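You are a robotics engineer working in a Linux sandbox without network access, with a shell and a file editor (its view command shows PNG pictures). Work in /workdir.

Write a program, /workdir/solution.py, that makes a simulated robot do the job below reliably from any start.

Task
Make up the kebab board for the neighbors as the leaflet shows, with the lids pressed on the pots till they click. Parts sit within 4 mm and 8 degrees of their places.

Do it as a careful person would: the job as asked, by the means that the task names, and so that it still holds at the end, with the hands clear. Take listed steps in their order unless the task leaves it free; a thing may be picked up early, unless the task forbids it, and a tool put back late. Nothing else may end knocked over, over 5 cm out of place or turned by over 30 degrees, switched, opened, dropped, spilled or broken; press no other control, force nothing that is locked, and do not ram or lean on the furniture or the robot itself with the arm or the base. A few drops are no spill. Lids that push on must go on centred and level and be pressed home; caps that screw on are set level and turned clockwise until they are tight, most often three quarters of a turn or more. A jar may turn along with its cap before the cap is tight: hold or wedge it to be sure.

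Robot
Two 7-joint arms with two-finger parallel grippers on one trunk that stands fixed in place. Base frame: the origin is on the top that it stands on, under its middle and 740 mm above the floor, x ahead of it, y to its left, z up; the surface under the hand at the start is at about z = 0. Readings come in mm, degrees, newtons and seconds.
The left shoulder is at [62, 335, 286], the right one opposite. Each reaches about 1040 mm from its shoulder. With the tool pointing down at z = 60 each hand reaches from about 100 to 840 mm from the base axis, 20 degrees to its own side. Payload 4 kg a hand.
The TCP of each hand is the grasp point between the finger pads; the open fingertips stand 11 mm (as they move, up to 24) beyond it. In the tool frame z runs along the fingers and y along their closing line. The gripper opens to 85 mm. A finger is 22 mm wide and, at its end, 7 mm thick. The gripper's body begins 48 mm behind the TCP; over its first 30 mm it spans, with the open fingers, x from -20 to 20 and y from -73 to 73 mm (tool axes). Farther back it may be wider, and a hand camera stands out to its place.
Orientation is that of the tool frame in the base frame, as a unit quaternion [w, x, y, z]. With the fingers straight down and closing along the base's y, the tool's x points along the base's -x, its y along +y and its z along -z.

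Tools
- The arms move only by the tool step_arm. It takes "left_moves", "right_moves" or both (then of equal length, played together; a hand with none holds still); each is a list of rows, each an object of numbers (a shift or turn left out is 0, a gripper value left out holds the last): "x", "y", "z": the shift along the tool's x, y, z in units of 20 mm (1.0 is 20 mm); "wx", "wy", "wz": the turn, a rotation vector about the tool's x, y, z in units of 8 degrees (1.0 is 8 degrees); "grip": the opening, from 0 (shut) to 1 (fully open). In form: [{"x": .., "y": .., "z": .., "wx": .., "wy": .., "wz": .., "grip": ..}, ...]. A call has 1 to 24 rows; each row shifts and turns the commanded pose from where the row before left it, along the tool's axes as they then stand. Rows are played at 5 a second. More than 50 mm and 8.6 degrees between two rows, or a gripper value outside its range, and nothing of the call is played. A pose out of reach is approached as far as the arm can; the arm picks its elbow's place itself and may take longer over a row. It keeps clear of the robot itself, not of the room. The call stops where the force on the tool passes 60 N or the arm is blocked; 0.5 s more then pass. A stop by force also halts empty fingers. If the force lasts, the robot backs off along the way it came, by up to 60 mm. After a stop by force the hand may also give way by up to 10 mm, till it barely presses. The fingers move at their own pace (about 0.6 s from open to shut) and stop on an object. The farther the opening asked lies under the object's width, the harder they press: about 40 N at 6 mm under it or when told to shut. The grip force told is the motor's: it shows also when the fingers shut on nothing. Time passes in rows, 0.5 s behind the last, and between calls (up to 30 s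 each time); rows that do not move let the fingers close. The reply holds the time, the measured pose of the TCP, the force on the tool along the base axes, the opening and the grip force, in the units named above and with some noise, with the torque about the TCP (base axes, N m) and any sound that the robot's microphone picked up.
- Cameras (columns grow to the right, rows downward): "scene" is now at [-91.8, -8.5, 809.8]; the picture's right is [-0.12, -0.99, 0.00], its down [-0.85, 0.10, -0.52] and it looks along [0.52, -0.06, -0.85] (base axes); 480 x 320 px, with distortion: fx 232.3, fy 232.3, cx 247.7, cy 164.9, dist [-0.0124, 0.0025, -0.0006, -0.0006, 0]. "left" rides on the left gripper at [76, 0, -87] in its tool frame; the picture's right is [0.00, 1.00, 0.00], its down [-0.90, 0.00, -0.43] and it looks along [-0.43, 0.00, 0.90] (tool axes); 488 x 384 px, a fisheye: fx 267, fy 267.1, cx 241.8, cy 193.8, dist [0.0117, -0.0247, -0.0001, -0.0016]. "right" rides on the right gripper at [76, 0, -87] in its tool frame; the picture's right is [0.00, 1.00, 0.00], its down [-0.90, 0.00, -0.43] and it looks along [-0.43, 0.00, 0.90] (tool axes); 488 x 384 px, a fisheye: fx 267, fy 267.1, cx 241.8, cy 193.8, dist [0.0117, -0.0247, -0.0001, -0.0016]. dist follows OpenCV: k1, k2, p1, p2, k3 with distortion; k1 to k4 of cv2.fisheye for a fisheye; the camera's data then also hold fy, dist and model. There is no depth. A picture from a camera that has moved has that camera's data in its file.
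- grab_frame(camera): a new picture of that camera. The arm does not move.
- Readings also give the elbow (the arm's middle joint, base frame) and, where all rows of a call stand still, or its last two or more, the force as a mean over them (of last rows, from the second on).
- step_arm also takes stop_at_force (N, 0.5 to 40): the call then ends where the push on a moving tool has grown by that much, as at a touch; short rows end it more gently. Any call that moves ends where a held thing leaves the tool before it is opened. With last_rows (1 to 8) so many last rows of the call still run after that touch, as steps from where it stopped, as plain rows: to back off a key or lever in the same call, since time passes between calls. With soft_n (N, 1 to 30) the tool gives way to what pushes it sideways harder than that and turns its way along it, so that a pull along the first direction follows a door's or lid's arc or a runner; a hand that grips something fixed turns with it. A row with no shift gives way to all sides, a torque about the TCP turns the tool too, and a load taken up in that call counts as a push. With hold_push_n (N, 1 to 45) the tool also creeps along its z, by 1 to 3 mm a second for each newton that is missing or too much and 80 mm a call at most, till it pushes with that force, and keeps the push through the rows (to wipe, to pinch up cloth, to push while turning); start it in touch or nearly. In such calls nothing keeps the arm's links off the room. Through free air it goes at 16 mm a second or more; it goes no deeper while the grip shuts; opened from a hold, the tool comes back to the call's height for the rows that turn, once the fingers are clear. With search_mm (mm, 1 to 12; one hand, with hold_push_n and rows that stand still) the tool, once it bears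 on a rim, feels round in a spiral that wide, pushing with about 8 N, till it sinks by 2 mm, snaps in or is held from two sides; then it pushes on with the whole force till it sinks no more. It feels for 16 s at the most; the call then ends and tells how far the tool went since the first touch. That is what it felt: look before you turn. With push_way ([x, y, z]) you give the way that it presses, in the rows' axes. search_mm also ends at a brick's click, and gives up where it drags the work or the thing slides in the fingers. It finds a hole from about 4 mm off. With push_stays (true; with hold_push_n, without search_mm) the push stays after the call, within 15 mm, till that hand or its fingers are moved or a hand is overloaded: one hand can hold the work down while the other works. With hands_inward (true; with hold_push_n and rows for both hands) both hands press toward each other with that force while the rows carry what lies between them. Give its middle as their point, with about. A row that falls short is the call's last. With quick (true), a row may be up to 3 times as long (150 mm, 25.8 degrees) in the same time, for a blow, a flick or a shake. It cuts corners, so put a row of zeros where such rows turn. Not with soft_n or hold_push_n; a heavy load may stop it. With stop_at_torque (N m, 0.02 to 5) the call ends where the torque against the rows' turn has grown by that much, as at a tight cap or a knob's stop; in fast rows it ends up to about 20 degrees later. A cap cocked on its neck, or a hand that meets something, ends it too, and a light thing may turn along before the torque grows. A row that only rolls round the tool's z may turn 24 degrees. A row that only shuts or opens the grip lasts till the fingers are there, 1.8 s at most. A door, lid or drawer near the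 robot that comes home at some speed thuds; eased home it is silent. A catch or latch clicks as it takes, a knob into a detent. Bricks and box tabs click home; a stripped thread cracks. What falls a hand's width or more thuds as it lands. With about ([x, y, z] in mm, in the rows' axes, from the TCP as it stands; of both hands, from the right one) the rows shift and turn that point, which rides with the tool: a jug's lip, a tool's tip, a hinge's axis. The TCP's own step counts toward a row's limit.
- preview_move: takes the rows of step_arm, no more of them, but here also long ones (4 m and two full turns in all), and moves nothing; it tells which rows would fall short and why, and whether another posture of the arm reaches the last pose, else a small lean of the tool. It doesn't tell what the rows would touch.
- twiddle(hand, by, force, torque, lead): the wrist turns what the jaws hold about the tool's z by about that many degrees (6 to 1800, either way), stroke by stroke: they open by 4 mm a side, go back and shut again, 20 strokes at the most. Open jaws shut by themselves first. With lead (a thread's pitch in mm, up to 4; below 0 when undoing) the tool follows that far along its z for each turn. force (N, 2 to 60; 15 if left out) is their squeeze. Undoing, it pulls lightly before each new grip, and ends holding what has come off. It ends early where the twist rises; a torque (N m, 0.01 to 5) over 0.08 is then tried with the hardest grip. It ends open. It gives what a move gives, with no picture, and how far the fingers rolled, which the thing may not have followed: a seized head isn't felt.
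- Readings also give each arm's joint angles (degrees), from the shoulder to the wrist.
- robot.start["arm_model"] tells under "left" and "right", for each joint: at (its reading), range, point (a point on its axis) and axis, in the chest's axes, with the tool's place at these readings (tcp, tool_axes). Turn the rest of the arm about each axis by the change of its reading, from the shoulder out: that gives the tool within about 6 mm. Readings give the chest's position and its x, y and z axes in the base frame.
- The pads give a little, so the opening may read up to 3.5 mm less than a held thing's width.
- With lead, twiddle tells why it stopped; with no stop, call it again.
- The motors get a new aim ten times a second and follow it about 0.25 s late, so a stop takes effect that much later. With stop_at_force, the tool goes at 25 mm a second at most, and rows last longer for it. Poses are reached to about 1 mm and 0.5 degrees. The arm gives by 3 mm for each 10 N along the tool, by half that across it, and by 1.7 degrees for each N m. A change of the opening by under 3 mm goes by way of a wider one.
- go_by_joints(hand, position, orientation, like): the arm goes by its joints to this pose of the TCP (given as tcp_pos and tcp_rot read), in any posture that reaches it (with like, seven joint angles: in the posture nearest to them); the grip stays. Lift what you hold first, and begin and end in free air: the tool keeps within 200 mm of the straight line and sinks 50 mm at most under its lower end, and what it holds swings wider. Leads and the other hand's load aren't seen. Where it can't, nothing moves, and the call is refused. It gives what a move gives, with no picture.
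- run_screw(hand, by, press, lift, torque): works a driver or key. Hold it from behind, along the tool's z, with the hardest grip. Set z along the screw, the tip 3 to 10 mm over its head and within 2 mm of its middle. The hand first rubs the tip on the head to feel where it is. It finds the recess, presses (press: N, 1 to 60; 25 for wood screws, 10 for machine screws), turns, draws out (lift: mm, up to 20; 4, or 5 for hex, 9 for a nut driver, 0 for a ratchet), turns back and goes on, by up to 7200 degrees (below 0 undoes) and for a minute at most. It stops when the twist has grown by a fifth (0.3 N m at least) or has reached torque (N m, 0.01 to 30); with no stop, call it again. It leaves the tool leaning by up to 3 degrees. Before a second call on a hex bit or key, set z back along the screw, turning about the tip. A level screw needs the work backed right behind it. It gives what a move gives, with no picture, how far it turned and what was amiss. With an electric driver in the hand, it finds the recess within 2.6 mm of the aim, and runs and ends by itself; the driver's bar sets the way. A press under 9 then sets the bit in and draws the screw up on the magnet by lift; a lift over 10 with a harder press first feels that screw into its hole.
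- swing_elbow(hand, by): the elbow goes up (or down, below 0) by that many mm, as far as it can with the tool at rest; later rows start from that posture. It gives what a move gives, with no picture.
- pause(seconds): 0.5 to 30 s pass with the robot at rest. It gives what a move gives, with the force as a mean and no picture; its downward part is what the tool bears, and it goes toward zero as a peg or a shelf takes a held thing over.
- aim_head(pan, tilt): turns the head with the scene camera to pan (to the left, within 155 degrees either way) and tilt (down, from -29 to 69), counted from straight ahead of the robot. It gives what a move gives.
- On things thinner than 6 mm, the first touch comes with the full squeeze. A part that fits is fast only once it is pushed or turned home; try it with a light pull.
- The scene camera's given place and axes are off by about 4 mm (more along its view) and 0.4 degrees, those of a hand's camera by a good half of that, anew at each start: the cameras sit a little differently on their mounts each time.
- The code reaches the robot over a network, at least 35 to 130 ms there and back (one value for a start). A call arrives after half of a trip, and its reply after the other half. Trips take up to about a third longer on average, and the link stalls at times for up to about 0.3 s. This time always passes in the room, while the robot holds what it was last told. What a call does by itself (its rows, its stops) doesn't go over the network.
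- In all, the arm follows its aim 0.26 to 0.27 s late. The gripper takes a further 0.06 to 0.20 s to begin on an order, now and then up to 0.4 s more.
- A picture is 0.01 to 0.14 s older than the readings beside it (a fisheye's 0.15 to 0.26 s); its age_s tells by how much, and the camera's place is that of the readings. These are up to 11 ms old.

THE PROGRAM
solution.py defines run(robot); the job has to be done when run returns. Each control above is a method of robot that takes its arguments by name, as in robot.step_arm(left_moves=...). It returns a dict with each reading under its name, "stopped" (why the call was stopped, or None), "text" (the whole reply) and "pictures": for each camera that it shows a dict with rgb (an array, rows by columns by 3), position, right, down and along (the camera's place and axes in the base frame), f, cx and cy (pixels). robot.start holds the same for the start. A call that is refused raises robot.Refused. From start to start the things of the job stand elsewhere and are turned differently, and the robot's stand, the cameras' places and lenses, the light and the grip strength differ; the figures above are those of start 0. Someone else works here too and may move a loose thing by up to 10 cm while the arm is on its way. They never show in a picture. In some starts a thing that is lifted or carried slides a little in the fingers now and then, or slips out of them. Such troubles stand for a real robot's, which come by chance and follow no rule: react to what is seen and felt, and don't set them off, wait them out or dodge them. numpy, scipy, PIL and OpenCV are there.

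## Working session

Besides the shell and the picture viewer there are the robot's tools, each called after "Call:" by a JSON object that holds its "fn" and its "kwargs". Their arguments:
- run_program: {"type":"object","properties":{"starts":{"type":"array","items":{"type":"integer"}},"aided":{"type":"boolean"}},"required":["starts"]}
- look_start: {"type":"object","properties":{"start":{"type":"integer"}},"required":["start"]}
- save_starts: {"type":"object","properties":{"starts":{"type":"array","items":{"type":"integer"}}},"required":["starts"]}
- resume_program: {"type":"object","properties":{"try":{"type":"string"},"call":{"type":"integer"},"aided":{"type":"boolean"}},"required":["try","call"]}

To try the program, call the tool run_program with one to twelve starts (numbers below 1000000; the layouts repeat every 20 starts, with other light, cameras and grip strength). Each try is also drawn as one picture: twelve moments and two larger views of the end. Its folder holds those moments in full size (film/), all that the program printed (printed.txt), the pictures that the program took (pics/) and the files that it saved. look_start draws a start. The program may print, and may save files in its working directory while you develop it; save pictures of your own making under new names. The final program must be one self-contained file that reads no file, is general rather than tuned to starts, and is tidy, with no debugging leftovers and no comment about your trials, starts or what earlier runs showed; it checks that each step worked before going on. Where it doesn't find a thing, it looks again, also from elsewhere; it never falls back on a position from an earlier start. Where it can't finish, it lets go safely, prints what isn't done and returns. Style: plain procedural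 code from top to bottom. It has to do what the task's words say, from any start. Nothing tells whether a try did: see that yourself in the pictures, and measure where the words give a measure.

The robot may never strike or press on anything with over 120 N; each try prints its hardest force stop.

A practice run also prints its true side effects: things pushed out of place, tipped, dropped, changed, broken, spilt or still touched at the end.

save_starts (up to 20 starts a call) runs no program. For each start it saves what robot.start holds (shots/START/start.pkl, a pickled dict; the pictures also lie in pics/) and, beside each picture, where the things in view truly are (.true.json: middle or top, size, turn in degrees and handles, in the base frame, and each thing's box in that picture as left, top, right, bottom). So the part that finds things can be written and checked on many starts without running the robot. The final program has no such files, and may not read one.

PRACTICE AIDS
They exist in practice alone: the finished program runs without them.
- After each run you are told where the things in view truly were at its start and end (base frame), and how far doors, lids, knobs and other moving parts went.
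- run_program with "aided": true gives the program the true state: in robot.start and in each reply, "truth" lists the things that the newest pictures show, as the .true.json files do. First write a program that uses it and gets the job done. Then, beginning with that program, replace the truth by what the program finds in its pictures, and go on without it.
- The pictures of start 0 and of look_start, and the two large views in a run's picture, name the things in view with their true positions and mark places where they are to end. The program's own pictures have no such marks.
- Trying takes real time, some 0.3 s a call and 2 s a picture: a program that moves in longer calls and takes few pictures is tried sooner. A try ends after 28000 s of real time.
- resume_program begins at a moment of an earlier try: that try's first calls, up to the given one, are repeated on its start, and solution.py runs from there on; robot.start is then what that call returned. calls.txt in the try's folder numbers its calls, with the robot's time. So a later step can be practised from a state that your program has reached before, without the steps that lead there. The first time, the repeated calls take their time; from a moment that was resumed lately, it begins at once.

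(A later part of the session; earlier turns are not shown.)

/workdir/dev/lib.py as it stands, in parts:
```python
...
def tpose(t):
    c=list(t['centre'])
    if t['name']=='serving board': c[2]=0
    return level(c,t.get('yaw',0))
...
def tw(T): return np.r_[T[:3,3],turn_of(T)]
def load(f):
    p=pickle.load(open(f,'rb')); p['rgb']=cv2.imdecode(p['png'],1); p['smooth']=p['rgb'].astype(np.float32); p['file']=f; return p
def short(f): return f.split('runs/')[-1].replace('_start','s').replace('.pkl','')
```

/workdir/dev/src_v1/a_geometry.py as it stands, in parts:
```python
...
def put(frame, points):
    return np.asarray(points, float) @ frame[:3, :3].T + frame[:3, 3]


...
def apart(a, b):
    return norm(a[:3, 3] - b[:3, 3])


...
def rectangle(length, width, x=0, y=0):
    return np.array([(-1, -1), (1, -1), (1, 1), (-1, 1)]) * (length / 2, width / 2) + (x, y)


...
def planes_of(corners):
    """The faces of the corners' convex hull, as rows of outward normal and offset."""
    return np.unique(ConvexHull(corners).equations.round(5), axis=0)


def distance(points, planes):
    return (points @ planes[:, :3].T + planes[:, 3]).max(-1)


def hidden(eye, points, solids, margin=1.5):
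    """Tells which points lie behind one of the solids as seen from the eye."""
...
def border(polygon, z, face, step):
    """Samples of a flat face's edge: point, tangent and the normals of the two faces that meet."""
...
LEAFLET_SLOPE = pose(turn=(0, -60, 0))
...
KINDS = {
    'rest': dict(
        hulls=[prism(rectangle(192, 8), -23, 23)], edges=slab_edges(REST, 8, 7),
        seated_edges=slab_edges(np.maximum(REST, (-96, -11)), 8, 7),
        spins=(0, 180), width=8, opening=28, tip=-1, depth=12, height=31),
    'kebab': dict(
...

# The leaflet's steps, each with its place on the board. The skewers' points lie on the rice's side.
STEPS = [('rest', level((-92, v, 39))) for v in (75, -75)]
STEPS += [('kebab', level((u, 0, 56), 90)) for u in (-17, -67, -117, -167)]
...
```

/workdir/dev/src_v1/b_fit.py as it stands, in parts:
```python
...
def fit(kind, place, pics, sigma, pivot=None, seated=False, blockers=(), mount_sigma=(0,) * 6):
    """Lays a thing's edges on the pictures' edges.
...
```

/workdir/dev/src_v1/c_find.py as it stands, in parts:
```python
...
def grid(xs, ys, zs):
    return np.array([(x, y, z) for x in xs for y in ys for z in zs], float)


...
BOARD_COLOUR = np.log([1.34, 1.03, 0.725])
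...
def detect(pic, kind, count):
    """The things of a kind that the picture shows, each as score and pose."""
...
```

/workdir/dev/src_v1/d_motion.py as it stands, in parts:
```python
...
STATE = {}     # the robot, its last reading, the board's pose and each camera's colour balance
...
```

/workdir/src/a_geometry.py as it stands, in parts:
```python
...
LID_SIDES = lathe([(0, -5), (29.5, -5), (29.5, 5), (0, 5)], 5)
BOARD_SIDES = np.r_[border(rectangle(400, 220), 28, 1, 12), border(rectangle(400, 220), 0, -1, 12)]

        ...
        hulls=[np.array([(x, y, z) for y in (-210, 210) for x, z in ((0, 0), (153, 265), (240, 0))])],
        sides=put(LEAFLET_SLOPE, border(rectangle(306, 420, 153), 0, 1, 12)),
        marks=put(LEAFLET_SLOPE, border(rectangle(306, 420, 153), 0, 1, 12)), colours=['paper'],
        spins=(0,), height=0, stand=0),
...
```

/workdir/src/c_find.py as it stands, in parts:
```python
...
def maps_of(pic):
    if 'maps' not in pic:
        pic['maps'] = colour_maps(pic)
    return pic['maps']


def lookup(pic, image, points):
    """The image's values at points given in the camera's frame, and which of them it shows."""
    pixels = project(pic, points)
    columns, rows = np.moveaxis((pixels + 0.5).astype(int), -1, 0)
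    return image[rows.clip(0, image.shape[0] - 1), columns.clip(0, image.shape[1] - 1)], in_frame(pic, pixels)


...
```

```bash
cd /workdir && for f in lib.py rec.py aided.py e2.py e3.py f2.py c1.py x1.py x2.py build.sh log.py stat.py; do echo "#### $f"; cat dev/$f; done
```

```text
#### lib.py
import sys,pickle,glob,json,time,os
for f in sorted(glob.glob('/workdir/src/[a-y]_*.py')): exec(compile(open(f).read(),f,'exec'))
np.set_printoptions(precision=2,suppress=True,linewidth=190)
NAMES={'serving board':'board','skewer rest':'rest','lamb kebab':'kebab','rice pot':'rice','tzatziki pot':'tzatziki','harissa pot':'harissa','pot lid':'lid','toasted pita':'pita','leaflet':'leaflet'}
def tpose(t):
    c=list(t['centre'])
    if t['name']=='serving board': c[2]=0
    return level(c,t.get('yaw',0))
def qpose(p,q):
    T=np.eye(4); T[:3,:3]=Rotation.from_quat([*q[1:],q[0]]).as_matrix(); T[:3,3]=p; return T
def draw(im,pic,kind,place,seated=-99,col=(0,255,0),sc=2,blockers=()):
    px,n,_,_=edge_samples(kind,place,pic,place,np.eye(4),seated,list(blockers))
    for (u,v) in px: cv2.circle(im,(int((u+.5)*sc*8-4),int((v+.5)*sc*8-4)),8,col,-1,cv2.LINE_AA,3)
def big(pic,sc=2,g=0.8): return cv2.resize((255*(pic['rgb']/255.)**g).astype(np.uint8),None,fx=sc,fy=sc,interpolation=cv2.INTER_CUBIC)
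def sheet(ims,nc,name='a',labels=None,flip=True):
    H=max(i.shape[0] for i in ims);W=max(i.shape[1] for i in ims); out=[]
    for k,i in enumerate(ims):
        if flip and abs(i.shape[0]/i.shape[1]-384/488)<0.003: i=i[::-1,::-1]
        c=np.zeros((H,W,3),np.uint8); c[:i.shape[0],:i.shape[1]]=i
        if labels: cv2.putText(c,labels[k],(4,14),0,0.45,(255,255,0),1)
        out.append(c)
    while len(out)%nc: out.append(out[0]*0)
    cv2.imwrite(f'/workdir/out/{name}.png',np.vstack([np.hstack(out[i:i+nc]) for i in range(0,len(out),nc)])[:,:,::-1])
def tw(T): return np.r_[T[:3,3],turn_of(T)]
def load(f):
    p=pickle.load(open(f,'rb')); p['rgb']=cv2.imdecode(p['png'],1); p['smooth']=p['rgb'].astype(np.float32); p['file']=f; return p
def short(f): return f.split('runs/')[-1].replace('_start','s').replace('.pkl','')
#### rec.py


# ---------------------------------------------------------------- development harness
import pickle, time, traceback
np.set_printoptions(precision=1, suppress=True, linewidth=200)
NAMES={'serving board':'board','skewer rest':'rest','lamb kebab':'kebab','rice pot':'rice','tzatziki pot':'tzatziki','harissa pot':'harissa','pot lid':'lid','toasted pita':'pita','leaflet':'leaflet'}
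DEV=dict(n=0,calls=0,truth=None,log=[],t0=time.time())
def tpose(t):
    c=list(t['centre'])
    if t['name']=='serving board': c[2]=0
    return level(c,t.get('yaw',0))
def tw(T): return np.r_[T[:3,3],turn_of(T)]
def say(*a):
    with open('log.txt','a') as f: print('[%d t%.0f p%d]'%(DEV['calls'],STATE['reading']['t'],DEV['n']),*a,file=f)
def stack(): return [f.name for f in traceback.extract_stack() if f.name in globals() and f.name not in('stack','look','call','run')]
class Proxy:
    def __init__(s,robot): s._r=robot; s.start=robot.start; s.Refused=robot.Refused; DEV['truth']=robot.start.get('truth')
    def __getattr__(s,name):
        def f(**k):
            try: r=getattr(s._r,name)(**k)
            except s.Refused as e: say('REFUSED',name,e,{a:b for a,b in k.items() if 'moves' not in a}); raise
            DEV['calls']+=1
            if 'truth' in r: DEV['truth']=r['truth']
            if name!='grab_frame':
                ex=[l for l in r['text'].split('\n') if not l.startswith(('t:','left_','right_','chest','head','left joints allow','right joints allow'))]
                DEV['log'].append(dict(n=DEV['calls'],name=name,stack=stack(),keys=[x for x in k],ex=ex,r={a:b for a,b in r.items() if a not in('pictures','text')}))
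                ex=[e for e in ex if e and 'changed by as much as was asked' not in e]
                if ex: say('/'.join(stack()[3:6]),'!!',*ex)
            return r
        return f
_look=look
def look(camera):
    pic=_look(camera)
    d={k:v for k,v in pic.items() if k not in('smooth','rgb')}
    d.update(png=cv2.imencode('.png',pic['rgb'])[1],truth=DEV['truth'],stack=stack(),call=DEV['calls'],t=STATE['reading']['t'],things=[{k:v for k,v in t.items()} for t in THINGS],board=STATE.get('board'),step=DEV.get('step'),case=DEV.get('case'),held=DEV.get('held') and dict(DEV['held']),room=list(ROOM),white=STATE.get('balance'),
             tool=tool_of(camera) if camera in HANDS else None,gap=gap_of(camera) if camera in HANDS else None)
    pickle.dump(d,open('p%03d.pkl'%DEV['n'],'wb')); pic['truth']=DEV['truth']; DEV['n']+=1
    return pic
def coordinates(hand,T): return np.r_[T[:3,3],np.degrees(np.arctan2(-T[1,0],-T[0,0])),angle(T[:3,2],np.array([0,0,-1.]))],posture(hand).astype(int)
_route=route
def route(hand,goal,sw,balls,seed):
    t0=time.process_time(); r=_route(hand,goal,sw,balls,seed)
    if seed or len(r)!=1: say('  route',hand,'seed',seed,'stops',len(r),'cpu %.1f'%(time.process_time()-t0),goal[:3,3])
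    return r
def harness(job,robot):
    try: job(Proxy(robot))
    except Exception:
        print(traceback.format_exc()); say(traceback.format_exc())
    say('end; cpu %.0f wall %.0f'%(time.process_time(),time.time()-DEV['t0']))
    pickle.dump(DEV['log'],open('calls.pkl','wb'))
#### aided.py
# ---- truth-based recognition and logging
def truths(pic,kind=None): return [t for t in (pic['truth'] or []) if t['name'] in NAMES and (kind is None or NAMES[t['name']]==kind)]
def recognise(pic,kinds):
    out=[]
    for t in truths(pic):
        k=NAMES[t['name']]; P=tpose(t)
        if k not in kinds or any(x['step'] is not None and x['kind']==k and apart(x['pose'],P)<12 for x in THINGS): continue
        if t['tilt']>8 or abs(P[2,3]-KINDS[k]['height'])>5: say('ODD',t)
        if t['tilt']>25: raise RuntimeError('tilted')
        out.append(dict(kind=k,pose=P,step=None,score=1))
    return out
#### e2.py
exec(open('/workdir/dev/lib.py').read())
from multiprocessing import Pool
cv2.setNumThreads(1)
CNT=dict(rest=2,kebab=4,rice=1,tzatziki=1,harissa=1,lid=3,pita=3)
kinds=sys.argv[2].split(',') if len(sys.argv)>2 else list(CNT)
def one(d):
    fs=sorted(glob.glob(d+'/p*.pkl')); out=[]; ps=[]
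    for f in fs:
        p=pickle.load(open(f,'rb'))
        if sys.argv[1]=='s' and p['stack'][-2:]==['survey','overview']: ps.append(load(f))
        if sys.argv[1]=='h' and p['stack'][-1]=='pick' and p['gap']>80 and p['step'] in (0,1,2,4,6,7,8,9,11,12,14): ps.append(load(f))
    if not ps: return []
    p9=load(fs[9]); STATE.clear(); STATE.update(balance=p9['white'],wall=p9['room'][-2][0,3])
    for p in ps:
        p['blockers']=p['blockers']+p9['room'][8:-2]; known=[t for t in p['things'] if t['step'] is not None]
        scene=p['camera']=='scene'
        if scene: p['eye']=p['eye']@fit('board',p['board'],[p],(0,)*6,mount_sigma=(4,4,6,.5,.5,.4))[3]
        for k in kinds:
            if not scene and STEPS[p['step']][0]!=k: continue
            t0=time.time(); F=detect([p],k,known,np.array([300,0,0]) if scene else p['eye'][:3,3],900 if scene else p['eye'][2,3],CNT[k]+4); dt=time.time()-t0
            tr=[tpose(t) for t in p['truth'] if NAMES.get(t['name'])==k and t['tilt']<8 and abs(t['centre'][2]-KINDS[k]['height'])<5]; used=set(); acc=[]
            for t in F:
                P=t['pose']
                if any(distance(P[:3,3],solids_of(k,Q)[0])<5 for Q in acc): continue
                acc.append(P)
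                j=int(np.argmin([apart(P,T) for T in tr])) if tr else -1; ok=j>=0 and apart(P,tr[j])<(25 if scene else 12) and j not in used
                if ok: used.add(j)
                out.append(dict(f=p['file'],kind=k,ok=ok,c=t['colours'],e=t['edges'],v=t['seen'],s=t['score'],P=P,err=tw(inv(tr[j])@P) if tr else None,d=apart(P,tr[j]) if tr else 0,scene=scene,dt=dt,eye=p['eye'],near=scene or norm((P-p['tool'])[:2,3])<70))
            for j,T in enumerate(tr):
                V=np.concatenate([put(T,h) for h in KINDS[k]['hulls']])
                if j not in used and (scene or norm((T-p['tool'])[:2,3])<70): out.append(dict(f=p['file'],kind=k,ok=None,P=T,scene=scene,c=likeness(p,paint_of(p,k,known),k,T[None],KINDS[k]['stand']-1)[0],eye=p['eye']))
    return out
with Pool(2) as P: R=sum(P.map(one,sorted(glob.glob('runs/013*')+(glob.glob('runs/015*') if sys.argv[1]=='s' else [])),1),[])
pickle.dump(R,open('out/e2.pkl','wb'))
pc=lambda a,q:np.percentile(a,q) if len(a) else ''
for k in kinds:
    r=[x for x in R if x['kind']==k]; tp=[x for x in r if x['ok'] and x['near']]; fp=[x for x in r if x['ok'] is not None and not x['ok']]
    print(k,'TP',len(tp),'c',pc([x['c'] for x in tp],[0,10,50]),'e',pc([x['e'] for x in tp],[0,10,50]),'s',pc([x['s'] for x in tp],[0,10,50]),'d',pc([x['d'] for x in tp],[50,100]),'| FP',len(fp),'s',pc([x['s'] for x in fp],[50,90,100]),'miss',sum(x['ok'] is None for x in r),'dt %.1f'%np.mean([x['dt'] for x in tp]), 'flips %d'%sum(abs(x['err'][5])>90 for x in tp) if k=='kebab' else '')
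#### e3.py
exec(open('/workdir/dev/lib.py').read())
R=pickle.load(open('out/e2.pkl','rb')); th=float(sys.argv[1])
sel=[('FP' if x['ok'] is not None else 'MISS',x) for x in R if (x['ok'] is None or not x['ok'] and x['s']>th) and (len(sys.argv)<3 or x['kind'] in sys.argv[2].split(','))]
rng=np.random.default_rng(0); sel=sorted([sel[i] for i in rng.permutation(len(sel))[:32]],key=lambda x:(x[1]['kind'],x[0]))
ims=[];lab=[]
for t,x in sel:
    p=load(x['f']); p['eye']=x['eye']; sc=3 if x['scene'] else 1.0; im=big(p,sc); 
    px=edge_samples(x['kind'],x['P'],p,x['P'],np.eye(4),KINDS[x['kind']]['stand'],[])[0]
    for u,v in px[::2]: im[int((v+.5)*sc),int((u+.5)*sc)]=(0,255,0)
    u,v=project(p,put(inv(p['eye']),x['P'][:3,3]))*sc
    ims.append(cv2.getRectSubPix(im,(210,200),(u,v))); lab.append(f"{t} {x['kind'][:3]} {short(x['f'])[3:]} c{x['c']:.2f} e{x.get('e',0):.2f}".replace('0.','.').replace('/p0','/'))
sheet(ims,8,labels=lab)
#### f2.py
exec(open('/workdir/dev/lib.py').read())
from multiprocessing import Pool
cv2.setNumThreads(1)
C=pickle.load(open('out/cases.pkl','rb'))
def known_of(ps,c):
    T={(t['name'],tuple(t['centre'])):t for p in ps for t in p['truth'] if t['name'] in NAMES and t['name'] not in('serving board','leaflet')}.values()
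    return [dict(kind=NAMES[t['name']],pose=tpose(t)) for t in T if norm(t['centre']-c['c'])>3 and (t['tilt']<8 or t['name']=='lamb kebab')]
def one(i):
    c=C[i]; ps=[load(f) for f in c['views']]; k=c['kind']; STATE.update(balance=ps[0]['white'],wall=750); t0=time.time()
    known=known_of(ps,c); R=[]
    R=[(t['score'],t['edges'],t['colours'],0,t['pose']) for t in detect(ps,k,known,c['c']+(15,-10,0),70,8,True)]
    if not R: print(i,k,'none'); return None
    _,e,l,s,F=R[0]; tilt=angle(F[:3,2],np.array([0,0,1.])); err=norm(F[:3,3]-c['c'])
    bad=err>3.5 or (k!='kebab' and abs(tilt-c['tilt'])>6)
    oth=[r for r in R if apart(r[4],F)>6 or k!='kebab' and angle(r[4][:3,2],F[:3,2])>20]
    print('%2d %-8s n%d err %.1f tilt %3.0f/%3d e %.2f l %.2f  next e %.2f l %.2f t%.0f %s'%(i,k,len(ps),err,tilt,c['tilt'],e,l,*(oth[0][1:3] if oth else (0,0)),time.time()-t0,'BAD' if bad else ''),flush=True)
    return i,F,bad
ids=[i for i,c in enumerate(C) if c['views'] and (len(sys.argv)<2 or c['kind'] in sys.argv[1].split(',') or str(i) in sys.argv[1].split(','))]
with Pool(2) as P: R=P.map(one,sorted(ids,key=lambda i:C[i]['kind']),1)
ims=[];lab=[]
for r in R:
    if r and r[2]:
        i,F,_=r
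        for f in C[i]['views'][:2]:
            p=load(f); sc=1 if C[i]['kind'] in('rest','kebab') else 1.6; im=big(p,sc); draw(im,p,C[i]['kind'],F,-99,sc=sc); u,v=(project(p,put(inv(p['eye']),C[i]['c']))+.5)*sc
            ims.append(cv2.getRectSubPix(im,(270,270),(u,v))); lab.append(str(i))
if ims: sheet(ims[:24],6,labels=lab)
#### c1.py
exec(open('/workdir/dev/lib.py').read())
import re
def cases():
    out=[]
    for d in sorted(glob.glob('runs/015_*')):
        for l in open(d+'/log.txt'):
            m=re.search(r'p(\d+)\] FELL (\w+) (\[.*?\]) (\S+) (\S+) from',l)
            if not m: continue
            n=int(m[1]); fs=[]
            for i in range(n,n+3):
                f=d+'/p%03d.pkl'%i
                if os.path.exists(f) and pickle.load(open(f,'rb'))['stack'][-2:]==['job','view']: fs.append(f)
                else: break
            out.append(dict(kind=m[2],c=np.array(eval(m[3])),tilt=float(m[4]),yaw=float(m[5]),first=d+'/p%03d.pkl'%(n-2),scene=d+'/p%03d.pkl'%(n-1),views=fs))
    return out
def crop(p,c,size,sc):
    im=big(p,sc); u,v=(project(p,put(inv(p['eye']),c))+.5)*sc
    return cv2.getRectSubPix(im,(size,size),(u,v))[::-1,::-1].copy()
if __name__=='__main__':
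    C=cases(); pickle.dump(C,open('out/cases.pkl','wb')); ims=[];lab=[]
    for i,c in enumerate(C):
        if c['kind'] in sys.argv[1].split(',') and c['views']:
            ims.append(crop(load(c['views'][0]),c['c'],210,float(sys.argv[2]))); lab.append('%d %s t%d z%d n%d'%(i,c['kind'][:4],c['tilt'],c['c'][2],len(c['views'])))
    sheet(ims,8,labels=lab)
#### x1.py
def tube(a,b,r):
    R=Rotation.align_vectors([b-a],[(0,0,1)])[0].as_matrix(); T=np.eye(4); T[:3,:3]=R; T[:3,3]=a
    return planes_of(put(T,prism(circle(r,count=8),0,norm(b-a))))
def arm_solids(hand):
    tool=tool_of(hand); wrist=put(tool,(0,0,-WRIST)); elbow=np.array(STATE['reading'][hand+'_elbow'])
    return gripper_solids(tool,gap_of(hand))+[planes_of(put(tool,prism(rectangle(60,110,75),-125,-74))),tube(put(tool,(0,0,-100)),wrist,48),tube(wrist,elbow,55)]
def aim(c,z,roll,back):
    R=Rotation.align_vectors([z],[(0,0,1)])[0].as_matrix(); T=np.eye(4); T[:3,:3]=R; T[:3,3]=c
    return T@level((0,0,0),roll)@pose((-10,0,-back))
def job(robot):
    begin(robot); survey()
    k=int(robot.start['right_tcp_pos'][0]*10)%2
    import os
    which=os.getcwd().endswith('3')
    for step in ((6,7,8,9) if which else (0,1,2,12)):
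        DEV['step']=step
        for _ in range(3):
            r=pick(step)
            if r: break
        A,thing=r; B='left' if A=='right' else 'right'; s=1 if A=='left' else -1
        for pres in (0,1):
            c=np.array([380,40*s,270.])
            z=unit(np.array([0,-s,-1. if pres==0 else -0.1]))
            tools=[aim(c,z,r,0) for r in ((0,90,180,270))]
            cost=trouble(A,tools,50,obstacles())[0]
            if pres==0: cost=cost+1000*np.array([abs(t[0,1])>0.7 for t in tools])
            park(B)
            fly(A,tools[cost.argmin()],load=load_of(thing))
            extra=arm_solids(A); n=len(ROOM); ROOM.extend(extra)
            P=tool_of(A)@thing['in_hand']
            for zz,back in ((((0,s,-1),130),((0.5,s,-0.6),90),((0,s,-0.2),70)) if pres==0 else (((0,s,0),70),((0.6,s,-0.3),90),((0,s*0.2,-1),110))):
                tools=[aim(P[:3,3],unit(np.array(zz,float)),r,back) for r in range(0,360,30)]
                cost=trouble(B,tools,OPEN,obstacles())[0]
                say('view',step,pres,zz,cost.min())
                if cost.min()>150: continue
                try: fly(B,tools[cost.argmin()])
                except RuntimeError as e: say(e); continue
                DEV['held']=dict(thing,other=tool_of(A),other_gap=gap_of(A),place=P); look(B)
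            park(B); del ROOM[n:]
        STATE['clicked']=False
        fly(A,tool_pose((330,200*s,250),0),load=load_of(thing))
        if not deliver(A,thing,step):
            set_gap(A,70); withdraw(A); THINGS.append(dict(thing,pose=seat_of(step),step=step))
        set_gap(A,OPEN)
#### x2.py
def recognise(pic,kinds):
    out=[]
    for t in truths(pic):
        k=NAMES[t['name']]; P=tpose(t)
        if k not in kinds or t['tilt']>8 or abs(P[2,3]-KINDS[k]['height'])>5: continue
        if any(x['step'] is not None and x['kind']==k and apart(x['pose'],P)<12 for x in THINGS): continue
        if any(norm(P[:3,3]-c)<10 for c in DEV.get('gone',[])): continue
        out.append(dict(kind=k,pose=P,step=None,score=1))
    return out
def job(robot):
    begin(robot); survey(); rng=np.random.default_rng(int(abs(robot.start['right_tcp_pos'][0])*10)); DEV['gone']=[]
    for step in (0,2,int(rng.integers(6,9)),9,12,1,13,10,-1):
        if step==-1: step=[s for s in (6,7,8) if waiting(STEPS[s][0])][0]
        DEV['step']=step; kind=STEPS[step][0]
        if kind=='lid': STEPS[step-3]=STEPS[step-3]
        try:
            for _ in range(3):
                r=pick(step)
                if r: break
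            if not r: continue
            A,thing=r; before=[np.array(t['centre']) for t in truths(look('scene'),kind) if t['centre'][2]<90]
            if holds(A,kind):
                a=tool_of(A); b=seat_of(step)[:3,3]; share=rng.random()**2*0.9
                g=pose((b-a[:3,3])*(share,share,0)+(0,0,rng.uniform(0,50)))@a
                fly(A,g,load=load_of(thing))
            if holds(A,kind):
                g=tool_of(A); ang=rng.uniform(0,6.28); way=np.array([np.cos(ang),np.sin(ang),0])*rng.uniform(3,14)
                tv=np.cross(way,(0,0,1))/norm(way)*rng.uniform(3,8)
                ps=[]
                for i in range(1,7):
                    p=pose(turn=tv*i)@g; p[:3,3]=g[:3,3]+way*i; ps.append(p)
                play(A,ps[:4]); play(A,ps[4:],gap=OPEN)
            set_gap(A,OPEN); call('pause',seconds=2); lost=tool_of(A)[:3,3]; DEV['held']=None
            DEV['case']=dict(kind=kind,lost=lost)
            pics=[view(lost*(1,1,0)+(0,0,20),220)]; pics.append(overview())
            ts=[t for p in pics for t in truths(p,kind) if all(norm(t['centre']-c)>6 for c in before+DEV['gone'])]
            if not ts: say('NOT SEEN',kind); continue
            t=min(ts,key=lambda t:norm(t['centre']-lost)); c=np.array(t['centre']); DEV['gone'].append(c); say('FELL',kind,t['centre'],t['tilt'],t['yaw'],'from',lost)
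            if c[2]<-20: continue
            for side in (0,120,240):
                for hh,leans in ((120,(20,)),(170,(10,0,-10))):
                    try: view(c*(1,1,0)+(0,0,20),hh,yaws=side+np.arange(-40,41,20),leans=leans); break
                    except RuntimeError as e: say(e)
        except RuntimeError as e:
            say('GAVE UP',e)
            for h in HANDS: set_gap(h,OPEN)
def seat_of(step): return STATE['board']@STEPS[step][1]
#### build.sh
#!/bin/bash
cd /workdir; cat src/[a-z]_*.py "$@" > solution.py; python3 -m py_compile solution.py && wc -l solution.py
#### log.py
_fit=fit
def fit(kind,place,pics,sigma,*a,**k):
    r=_fit(kind,place,pics,sigma,*a,**k); st=stack()
    if st and st[-1]=='fit': st=st[:-1]
    if st and st[-1] in('pick','measure','verify','calibrate'):
        ts=[t for t in (pics[-1].get('truth') or []) if NAMES.get(t['name'])==kind]; x=''
        if ts:
            t=min(ts,key=lambda t:apart(tpose(t),r[0])); T=tpose(t); dy=(np.degrees(np.arctan2(r[0][1,0],r[0][0,0]))-t['yaw']+90)%180-90
            x='err %s yaw %.1f tilt %.0f/%d'%(r[0][:3,3]-T[:3,3],dy if len(KINDS[kind].get('spins',[0]))<3 else 0,angle(r[0][:3,2],np.array([0,0,1.])),t['tilt'])
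        say('  fit',st[-1],kind,'q %.2f v %.2f'%r[1:3],'moved',tw(inv(place)@r[0]),x)
    return r
def wrap(name,before=None,after=None):
    f=globals()[name]
    def g(*a,**k):
        if before: before(*a,**k)
        r=f(*a,**k)
        if after: after(r,*a,**k)
        return r
    globals()[name]=g
wrap('do_step',lambda s:(DEV.update(step=s,held=None),say('STEP',s,STEPS[s][0])))
wrap('pick',lambda s:DEV.update(held=None),lambda r,s:(DEV.update(held=r and r[1]),say(' pick ->',r and (r[0],'gap',gap_of(r[0]),coordinates(r[0],tool_of(r[0]))))))
wrap('deliver',None,lambda r,h,t,s:(say(' deliver ->',r,'gap',gap_of(h),*coordinates(h,tool_of(h))),r and DEV.update(held=None)))
wrap('plan',None,lambda r,t,s:say('  plan',t['kind'],t['pose'][:3,3],'cost %.0f'%r[0],r[1],'lean %.0f'%angle(r[2][:3,2],np.array([0,0,-1.]))))
wrap('feel',None,lambda r,h,w,*a,**k:say('  feel free' if r else '  feel touch',np.array(w,float),'at',tool_of(h)[:3,3],'F',STATE['reading'][h+'_ft_force']))
wrap('press',None,lambda r,h,*a:say('  press',tool_of(h)[:3,3],'F',STATE['reading'][h+'_ft_force']))
wrap('search',lambda k,n:waiting(k) or say('  search',k,n))
def run(robot): harness(job,robot)
wrap('steer',None,lambda r,h,g,*a,**k:'deliver' in stack() and say('    steer off',tw(inv(g)@tool_of(h))))
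#### stat.py
def recognise(pic,kinds):
    out=[]
    for t in truths(pic):
        k=NAMES[t['name']]; P=tpose(t)
        if k not in kinds or any(x['step'] is not None and x['kind']==k and apart(x['pose'],P)<12 for x in THINGS): continue
        if t['tilt']>8 or abs(P[2,3]-KINDS[k]['height'])>5:
            if t not in DEV.setdefault('odd',[]): DEV['odd'].append(t); say('ODD',t)
            if t['tilt']>15 and k!='kebab' or P[2,3]>70: continue
        out.append(dict(kind=k,pose=P,step=None,score=1))
    return out
_pick=pick
def pick(step):
    r=_pick(step); DEV['hand']=r and r[0]; return r
_search=search
def search(kind,near):
    if DEV.get('hand') and near is not None:
        h=DEV['hand']; say('LOST',kind,near); DEV['hand']=None
        for dx,dy,hh,yaw in ((0,0,220,180),(40,-50,170,110),(-30,50,170,250)):
            try: scan(view(np.array([min(near[0]+dx,600),near[1]+dy,20]),hh,[h],[yaw-30,yaw,yaw+30]))
            except RuntimeError as e: say(e)
        scan(overview())
    if not waiting(kind) and any(NAMES[t['name']]==kind for t in DEV.get('odd',[])): raise RuntimeError('lost')
    _search(kind,near)
def job(robot):
    begin(robot); survey()
    for step in range(len(STEPS)):
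        DEV['hand']=None
        if STEPS[step][0]=='lid' and not placed(step-3): continue
        try: do_step(step)
        except RuntimeError as e:
            say('GAVE UP',e)
            for h in HANDS:
                if gap_of(h)<80: set_gap(h,OPEN); withdraw(h,60)
    overview()
```

```bash
cd /workdir && ls runs | tail -30; ls runs/013_start*/ | head -30; cat runs/013_start3/log.txt 2>/dev/null | head -60
```

```text
009_start17
009_start18
009_start19
010_start0
010_start1
010_start2
011_start0
012_start0
012_start1
012_start2
013_start1
013_start10
013_start2
013_start3
013_start4
013_start5
013_start6
013_start7
013_start8
013_start9
014_start2
014_start3
015_start11
015_start12
015_start13
015_start14
015_start15
015_start16
015_start17
015_start18
runs/013_start1/:
calls.pkl
calls.txt
film
film.png
log.txt
p000.pkl
p001.pkl
p002.pkl
p003.pkl
p004.pkl
p005.pkl
p006.pkl
p007.pkl
p008.pkl
p009.pkl
p010.pkl
p011.pkl
p012.pkl
p013.pkl
p014.pkl
p015.pkl
p016.pkl
p017.pkl
p018.pkl
p019.pkl
p020.pkl
p021.pkl
p022.pkl
p023.pkl
[5 t12 p1]   route left seed 0 stops 2 cpu 0.0 [325.8  57.1 228. ]
[18 t38 p5]   fit calibrate board q 0.72 v 0.96 moved [ 8.5 -6.   0.   0.   0.  -0.3] err [-2.7 -3.7  0. ] yaw -0.4 tilt 0/0
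[18 t38 p5]   fit calibrate board q 0.88 v 0.85 moved [-4.3  2.5  0.   0.   0.  -0.1] err [-0.2  0.5  0. ] yaw -0.6 tilt 0/0
[18 t38 p5]   route left seed 0 stops 2 cpu 0.0 [280. 660. 336.]
[20 t46 p5]   route right seed 0 stops 2 cpu 0.0 [322.8  46.7 158. ]
[33 t71 p9]   fit calibrate board q 0.43 v 0.94 moved [-1.   0.4  0.   0.   0.   0.3] err [0.2 1.5 0. ] yaw -0.3 tilt 0/0
[33 t71 p9]   fit calibrate board q 0.88 v 0.85 moved [ 0.9 -0.4  0.   0.   0.  -0. ] err [-0.2  0.7  0. ] yaw -0.3 tilt 0/0
[33 t71 p9]   route right seed 0 stops 2 cpu 0.0 [ 280. -660.  336.]
[37 t81 p10] STEP 0 rest
[37 t81 p10]   plan rest [529. 377.  31.] cost 36 left lean 0
[37 t81 p10]   plan rest [561. 401.  31.] cost 44 left lean 10
[43 t90 p12]   fit pick rest q 0.71 v 1.00 moved [ 0.3 -0.1  0.4  0.   0.  -0.1] err [ 0.1 -0.3  0.4] yaw -0.1 tilt 0/0
[45 t94 p12]   feel free [  0.1  -0.2 -35.8] at [529.4 376.1  54.8] F [0.7, -0.5, -0.2]
[48 t97 p12]  pick -> ('left', 'gap', 8.1, (array([528.4, 376.3, 154.7, -53.3,   0.1]), array([ -21,   33,  -23,   94,   14,   55, -133])))
[48 t97 p12]   route left seed 0 stops 2 cpu 0.4 [368.3 138.9 142.1]
[52 t104 p13]   fit measure rest q 0.70 v 0.76 moved [-0.2  0.5  0.3  0.  -0.  -0.3] err [0.8 0.  0.2] yaw 0.3 tilt 0/0
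[52 t104 p13]   fit measure board q 0.89 v 0.33 moved [-0.2  0.4  0.   0.   0.  -0.3] err [0.1 0.8 0. ] yaw -0.6 tilt 0/0
[53 t106 p13]     steer off [ 0.1 -0.3 -0.5  0.1 -0.  -0.1]
[55 t107 p14]   fit measure rest q 0.70 v 0.76 moved [-0.   0.1  0.1 -0.   0.1 -0. ] err [1.  0.1 1.1] yaw 0.3 tilt 0/0
[55 t107 p14]   fit measure board q 0.89 v 0.28 moved [ 0.3 -0.1  0.   0.   0.   0. ] err [0.1 0.6 0. ] yaw -0.6 tilt 0/0
[56 t108 p14]     steer off [ 0.5  0.   0.6  0.1  0.1 -0.1]
[57 t108 p14]     steer off [ 0.1 -0.2 -0.1  0.1  0.1  0.1]
[58 t109 p14]     steer off [ 0.3 -0.2  0.4  0.1  0.1  0.1]
[59 t111 p14]   feel touch [  0.    0.  -18.6] at [369.2 138.1  62.2] F [0.0, 0.5, -0.5]
[61 t114 p14]  deliver -> True gap 28.1 [369.1 137.6 172.5 -90.5   0.1] [  33   17    2  113   -1   49 -119]
[64 t116 p15]   fit verify rest q 0.66 v 1.00 moved [ 0.   0.1  0.4 -0.1  0.3  0.2] err [ 0.2 -0.3  0.4] yaw -0.4 tilt 0/0
[64 t116 p15] STEP 1 rest
[64 t116 p15]   plan rest [561. 401.  31.] cost 20 left lean 10
[70 t124 p17]   fit pick rest q 0.70 v 1.00 moved [ 0.1 -0.3  0.4  0.   0.  -0.2] err [-0.1 -0.2  0.4] yaw -0.2 tilt 0/0
[72 t127 p17]   feel free [  3.5  -5.5 -35.2] at [560.6 401.4  54.9] F [-0.4, 0.3, 0.2]
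[75 t131 p17]  pick -> ('left', 'gap', 8.0, (array([553.7, 411.1, 154.2, -53. ,   9.9]), array([ -32,   35,  -27,   93,    8,   50, -122])))
[75 t131 p17]   route left seed 0 stops 2 cpu 0.3 [219.  139.7 142.6]
[79 t140 p18]   fit measure rest q 0.73 v 0.78 moved [-0.2  0.4  0.   0.  -0.1 -0. ] err [-0.6 -0.2  0.6] yaw -0.5 tilt 0/0
[79 t140 p18]   fit measure board q 0.87 v 0.17 moved [-0.5 -0.9  0.   0.   0.   0.1] err [-0.8  1.1  0. ] yaw -0.5 tilt 0/0
[80 t141 p18]     steer off [ 0.8  0.   0.2 -0.  -0.1  0.4]
[82 t142 p19]   fit measure rest q 0.70 v 0.78 moved [-0.1  0.1  0.1 -0.   0.1  0. ] err [-0.   0.1  0.1] yaw 0.1 tilt 0/0
[82 t142 p19]   fit measure board q 0.89 v 0.04 moved [ 0.   0.1  0.   0.   0.  -0.1] err [-0.7  1.1  0. ] yaw -0.6 tilt 0/0
[83 t143 p19]     steer off [-0.   0.4 -0.3 -0.1  0.1 -0.2]
[84 t144 p19]     steer off [-0.2 -0.6 -0.2 -0.1  0.1 -0.2]
[85 t145 p19]     steer off [-0.1  0.5  0.2 -0.   0.2  0.3]
[86 t147 p19]   feel touch [  0.    0.  -18.8] at [218.5 140.5  63.1] F [-0.8, -0.4, 0.9]
[88 t149 p19]  deliver -> True gap 27.9 [217.9 122.5 169.1  89.3   9.7] [  7  26 -68 122  30  61  -3]
[91 t152 p20]   fit verify rest q 0.68 v 1.00 moved [ 0.   0.7  0.3 -0.   0.2 -0.3] err [-0.4 -0.   0.3] yaw 0.0 tilt 0/0
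[91 t152 p20] STEP 2 kebab
[91 t152 p20]   plan kebab [277. 485.  17.] cost 15 left lean 10
[91 t152 p20]   plan kebab [271. 432.  17.] cost 30 left lean 10
[91 t152 p20]   plan kebab [265. 380.  17.] cost 38 left lean 20
[91 t152 p20]   plan kebab [260. 327.  17.] cost 39 left lean 20
[97 t160 p22]   fit pick kebab q 0.68 v 1.00 moved [-0.4 -0.5  0.4  0.   0.  -0.2] err [-0.5 -0.5  0.4] yaw -0.2 tilt 0/0
[99 t162 p22]   feel free [ -6.3   0.5 -35.3] at [278.7 484.4  32. ] F [0.3, -0.2, 0.4]
[102 t166 p22]  pick -> ('left', 'gap', 29.5, (array([290.9, 481.7, 130.6, 171.8,  10. ]), array([-55,  22, -35, 124,  23,  49,  11])))
[105 t171 p23]   fit measure kebab q 0.65 v 0.84 moved [-0.  -0.3 -1.1 -0.2  2.4 -0.3] err [ 0.5 -0.9 -1.5] yaw 0.0 tilt 3/1
[105 t171 p23]   fit measure board q 0.87 v 0.58 moved [1.1 0.4 0.  0.  0.  0. ] err [-0.4  0.1  0. ] yaw -0.6 tilt 0/0
[106 t173 p23]     steer off [-0.6 -0.7 -0.2  0.  -0.1 -0. ]
[108 t174 p24]   fit measure kebab q 0.68 v 0.84 moved [-0.6  0.  -1.2  0.   1.2  0.1] err [-0.3 -0.2 -2.6] yaw -0.5 tilt 1/2
[108 t174 p24]   fit measure board q 0.86 v 0.38 moved [0.1 0.2 0.  0.  0.  0.1] err [-0.2 -0.   0. ] yaw -0.5 tilt 0/0
[109 t175 p24]     steer off [ 0.7  0.2  0.2  0.  -0.1 -0. ]
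[110 t176 p24]     steer off [-0.6 -0.1 -0.4  0.  -0.1 -0. ]
[111 t177 p24]     steer off [ 0.5 -0.   0.5  0.  -0.1 -0. ]
[112 t179 p24]   feel touch [  0.    0.  -15.4] at [295.9  64.4  71. ] F [-0.6, -0.6, 0.7]
```

View /workdir/start0/pics/000_scene.png

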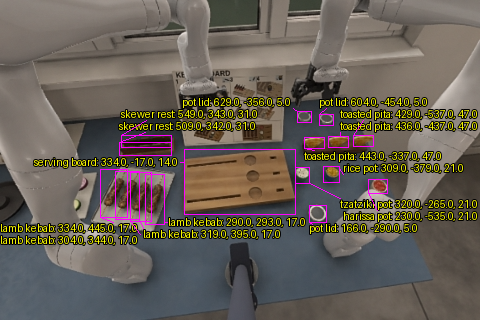

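```bash
cd /workdir && ls runs/007_start*/ | head -30; ls -d runs/00[789]*; cat dev/collect.py; sed -n 1,40p dev/e1.py
```

```text
runs/007_start0/:
calls.pkl
calls.txt
film
film.png
log.txt
p000.pkl
p001.pkl
p002.pkl
p003.pkl
p004.pkl
p005.pkl
p006.pkl
p007.pkl
p008.pkl
p009.pkl
p010.pkl
p011.pkl
p012.pkl
p013.pkl
p014.pkl
p015.pkl
p016.pkl
pics
printed.txt
solution.py

runs/007_start1/:
calls.pkl
calls.txt
runs/007_start0
runs/007_start1
runs/008_start10
runs/008_start2
runs/008_start3
runs/008_start4
runs/008_start5
runs/008_start6
runs/008_start7
runs/008_start8
runs/008_start9
runs/009_start11
runs/009_start12
runs/009_start13
runs/009_start14
runs/009_start15
runs/009_start16
runs/009_start17
runs/009_start18
runs/009_start19
def job(robot):
    begin(robot)
    for hand in HANDS: park(hand)
    call('aim_head',pan=0,tilt=60)
    pic=look('scene')
    B=tpose([t for t in pic['truth'] if 'board' in t['name']][0]); STATE['board']=B
    bx,by=B[:2,3]
    ROOM.append(planes_of(prism(rectangle(400,480,bx+330,by),0,275)))
    ROOM.append(planes_of(prism(rectangle(400,3000,820,0),0,900)))
    for hand in HANDS:
        side=1 if hand=='left' else -1
        pics=[]
        for turn,h,lean in ((60,200,0),(150,150,0),(215,190,0),(300,130,0))[::side]:
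            pics.append(view(B[:3,3]+(0,0,28),h,[hand],[bearing(hand,B[:3,3])+turn],[lean]))
        F,q,v,m=fit('board',B,pics,(3,3,0,0,0,1),mount_sigma=(2,2,2,.4,.4,.4))
        ARMS[hand]['mount']=m; say(hand,tw(inv(B)@F),q,v,tw(m))
        for x,y in ((520,380),(300,400),(150,250)) if side>0 else ((150,-250),(180,-480),(330,-400),(560,-400)):
            view((x,by+y,20),220)
    for hand in HANDS:
        if not ARMS[hand]['parked']: park(hand)
    look('scene')
def run(robot): harness(job,robot)
exec(open('/workdir/dev/lib.py').read())
for d in sorted(glob.glob('runs/00[789]*'),key=lambda d:int(d.split('start')[1])):
    p=load(d+'/p000.pkl'); STATE.clear(); STATE.update(balance={},wall=800)
    B=tpose([t for t in p['truth'] if 'board' in t['name']][0]); t=time.time()
    F,q=find_board(p); STATE['board']=F; balance_colours(p)
    m=fit('board',B,[p],(0,)*6,mount_sigma=(4,4,6,.5,.5,.4))[3]; p['eye']=p['eye']@m
    w=find_wall(p); STATE['wall']=w
    print(short(d),tw(inv(B)@F)[[0,1,5]],round(q,2),'wall',w,*[(int(L[0,3]),int(L[1,3]-B[1,3]),int(tw(L)[5]),round(float(a),2),round(float(b),2)) for L,a,b in find_leaflets(p)],round(time.time()-t,1))
```

```bash
cd /workdir && python3 - <<'E'
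s=open('src/a_geometry.py').read()
s=s.replace("""        sides=put(LEAFLET_SLOPE, border(rectangle(306, 420, 153), 0, 1, 12)),
        marks=put(LEAFLET_SLOPE, border(rectangle(306, 420, 153), 0, 1, 12)), colours=['paper'],""","""        sides=LEAFLET_SIDES[LEAFLET_SIDES[:, 0, 2] < 30], marks=LEAFLET_SIDES, colours=['paper'],""")
s=s.replace("""BOARD_SIDES = np.r_[""","""LEAFLET_SIDES = put(LEAFLET_SLOPE, border(rectangle(306, 420, 153), 0, 1, 12))
BOARD_SIDES = np.r_[""")
s=s.replace("""
# The leaflet's steps""","""KINDS['leaflet']['skin'] = put(LEAFLET_SLOPE, [(point, (0, 0, 1)) for point in np.r_[
    grid([9], range(-200, 201, 25), [0]), grid(range(30, 120, 15), (-200, 200), [0])]])

# The leaflet's steps""")
open('src/a_geometry.py','w').write(s)
E
cat >> src/c_find.py <<'E'


def overlap(a, b):
    return min(distance(put(inv(a['pose']) @ b['pose'], (0, 0, 0)), planes_of(KINDS[a['kind']]['hulls'][0])),
               distance(put(inv(b['pose']) @ a['pose'], (0, 0, 0)), planes_of(KINDS[b['kind']]['hulls'][0]))) < 8


def recognise(pic, kinds, known, least=0.45):
    """The things of these kinds that stand in a picture, besides the known ones."""
    eye, found = pic['eye'][:3, 3], []
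    for kind in kinds:
        found += detect([pic], kind, known, eye, 1.1 * eye[2], 7)
    sure = []
    for thing in sorted(found, key=lambda thing: -thing['score']):
        if thing['score'] > least and not any(overlap(thing, other) for other in known + sure):
            sure.append(thing)
    return sure


def find_wall(pic):
    """How far ahead the table's top ends."""
    xs = np.arange(500, 1000, 4)
    points = grid(xs, range(-900, 901, 10), [0]).reshape(len(xs), -1, 3)
    table = np.prod(lookup(pic, maps_of(pic)['table'], put(inv(pic['eye']), points)), 0).mean(1)
    return xs[np.argmax(np.maximum(table[:-4] - 3 * table[4:], 0) * (xs[:-4] > 560)) + 2]


def balance_colours(pic):
    """Sets the camera's colour balance by the board's wood."""
    points = put(STATE['board'], grid(range(-180, 20, 10), range(-60, 61, 10), [28]))
    colours, shown = lookup(pic, pic['smooth'], put(inv(pic['eye']), points))
    shown &= ~hidden(pic['eye'][:3, 3], points, pic['blockers'])
    STATE['balance'][pic['camera']] = np.log(np.median(colours[shown], 0) + 4) - BOARD_COLOUR
    pic.pop('maps', None)
E
cat > dev/e1.py <<'E'
exec(open('/workdir/dev/lib.py').read())
from multiprocessing import Pool
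cv2.setNumThreads(1)
def one(d):
    p=load(d+'/p000.pkl'); STATE.clear(); STATE.update(balance={},wall=800)
    B=tpose([t for t in p['truth'] if 'board' in t['name']][0]); t=time.time()
    r=detect([p],'board',[],np.array([350,0,0]),500,2); F,q=r[0]['pose'],r[0]['edges']; STATE['board']=F; balance_colours(p)
    m=fit('board',B,[p],(0,)*6,mount_sigma=(4,4,6,.5,.5,.4))[3]; p['eye']=p['eye']@m
    w=find_wall(p); STATE['wall']=w
    L=[]
    for x in detect([p],'leaflet',[r[0]],np.array([400,0,0]),1100,8):
        if not any(apart(x['pose'],y['pose'])<200 for y in L): L.append(x)
    tr=[(t['centre'][:2],t['yaw']) for t in p['truth'] if 'leaflet' in t['name']]
    print(short(d),tw(inv(B)@F)[[0,1,5]],'%.2f %.2f'%(q,r[1]['edges']),'wall',w,*['(%d %d y%d e%.2f c%.2f v%.1f)'%(*x['pose'][:2,3],tw(x['pose'])[5],x['edges'],x['colours'],x['seen']) for x in L[:4]],tr,round(time.time()-t,1),flush=True)
with Pool(2) as P: P.map(one,sorted(glob.glob('runs/00[789]*'),key=lambda d:int(d.split('start')[1])),1)
E
python3 dev/e1.py
```

```text
007s0 [ 2.04 -3.16 -0.76] 0.85 0.84 wall 728 (732 379 y1 e0.59 c0.74 v1.0) (448 -598 y-89 e0.48 c0.80 v0.7) (196 -434 y-141 e0.35 c0.72 v0.8) [] 1.8
007s1 [-4.57  2.72 -0.24] 0.80 0.80 wall 728 (151 731 y-28 e0.52 c0.86 v1.0) (373 -716 y-115 e0.43 c0.73 v0.6) [] 1.9
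008s3 [-4.65  3.37 -0.33] 0.86 0.86 wall 680 (686 -363 y3 e0.38 c0.67 v1.0) (57 486 y-16 e0.37 c0.68 v1.0) [] 1.7
008s2 [-9.05  4.49 -0.28] 0.83 0.83 wall 732 (462 182 y-3 e0.85 c0.87 v1.0) [] 1.8
008s4 [-5.8   5.    0.06] 0.80 0.80 wall 676 (370 -728 y-122 e0.41 c0.75 v0.5) [] 1.8
008s5 [-11.13  -0.68   0.27] 0.82 0.82 wall 688 (520 -212 y79 e0.52 c0.65 v1.0) (80 -546 y-90 e0.51 c0.67 v0.5) (689 771 y1 e0.46 c0.64 v1.0) [] 2.1
008s6 [-5.24  4.11 -0.21] 0.84 0.84 wall 724 (730 448 y3 e0.60 c0.85 v1.0) (739 -479 y0 e0.63 c0.69 v1.0) [] 1.8
008s7 [-11.53  10.81  -0.55] 0.83 0.83 wall 728 (736 308 y0 e0.67 c0.92 v1.0) (514 -695 y-89 e0.63 c0.91 v0.5) [] 1.9
008s8 [-3.94 -2.13 -0.49] 0.84 0.84 wall 732 (483 63 y10 e0.82 c0.96 v1.0) [] 1.9
008s9 [-1.91  7.3  -0.42] 0.80 0.79 wall 724 (509 -31 y2 e0.70 c0.65 v1.0) [] 1.9
008s10 [-6.62  4.92 -0.24] 0.84 0.84 wall 724 (733 569 y0 e0.72 c0.87 v1.0) [] 1.9
009s11 [ 2.2  -0.93  0.13] 0.82 0.82 wall 724 (734 210 y1 e0.68 c0.77 v1.0) [] 1.9
009s12 [-14.81   3.94  -0.27] 0.81 0.81 wall 740 (506 85 y-1 e0.66 c0.94 v1.0) (163 -901 y-165 e0.66 c0.70 v0.5) [] 2.0
009s13 [41.09  5.59  0.43] 0.54 0.54 wall 736 (739 460 y0 e0.65 c0.91 v1.0) [] 1.9
009s14 [-1.91  2.45  0.18] 0.80 0.80 wall 676 (682 -428 y-1 e0.56 c0.65 v1.0) (486 711 y78 e0.33 c0.58 v0.7) [] 2.0
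009s15 [-4.54  0.94  0.32] 0.82 0.82 wall 740 (525 707 y0 e0.68 c0.51 v1.0) (609 938 y-50 e0.53 c0.46 v1.0) [] 2.0
009s16 [-5.44  1.94 -0.24] 0.86 0.86 wall 728 (737 280 y0 e0.63 c0.89 v1.0) [] 1.8
009s17 [-6.87  2.42  0.24] 0.86 0.86 wall 724 (735 440 y0 e0.67 c0.91 v1.0) (502 -11 y-4 e0.73 c0.76 v1.0) [] 1.7
009s18 [-1.23  0.91  0.62] 0.84 0.84 wall 680 (126 -646 y-89 e0.53 c0.76 v0.6) (425 -647 y-90 e0.44 c0.87 v0.9) [] 1.9
009s19 [0.59 2.9  0.27] 0.79 0.79 wall 728 (489 -496 y-89 e0.45 c0.90 v1.0) [] 1.9
```

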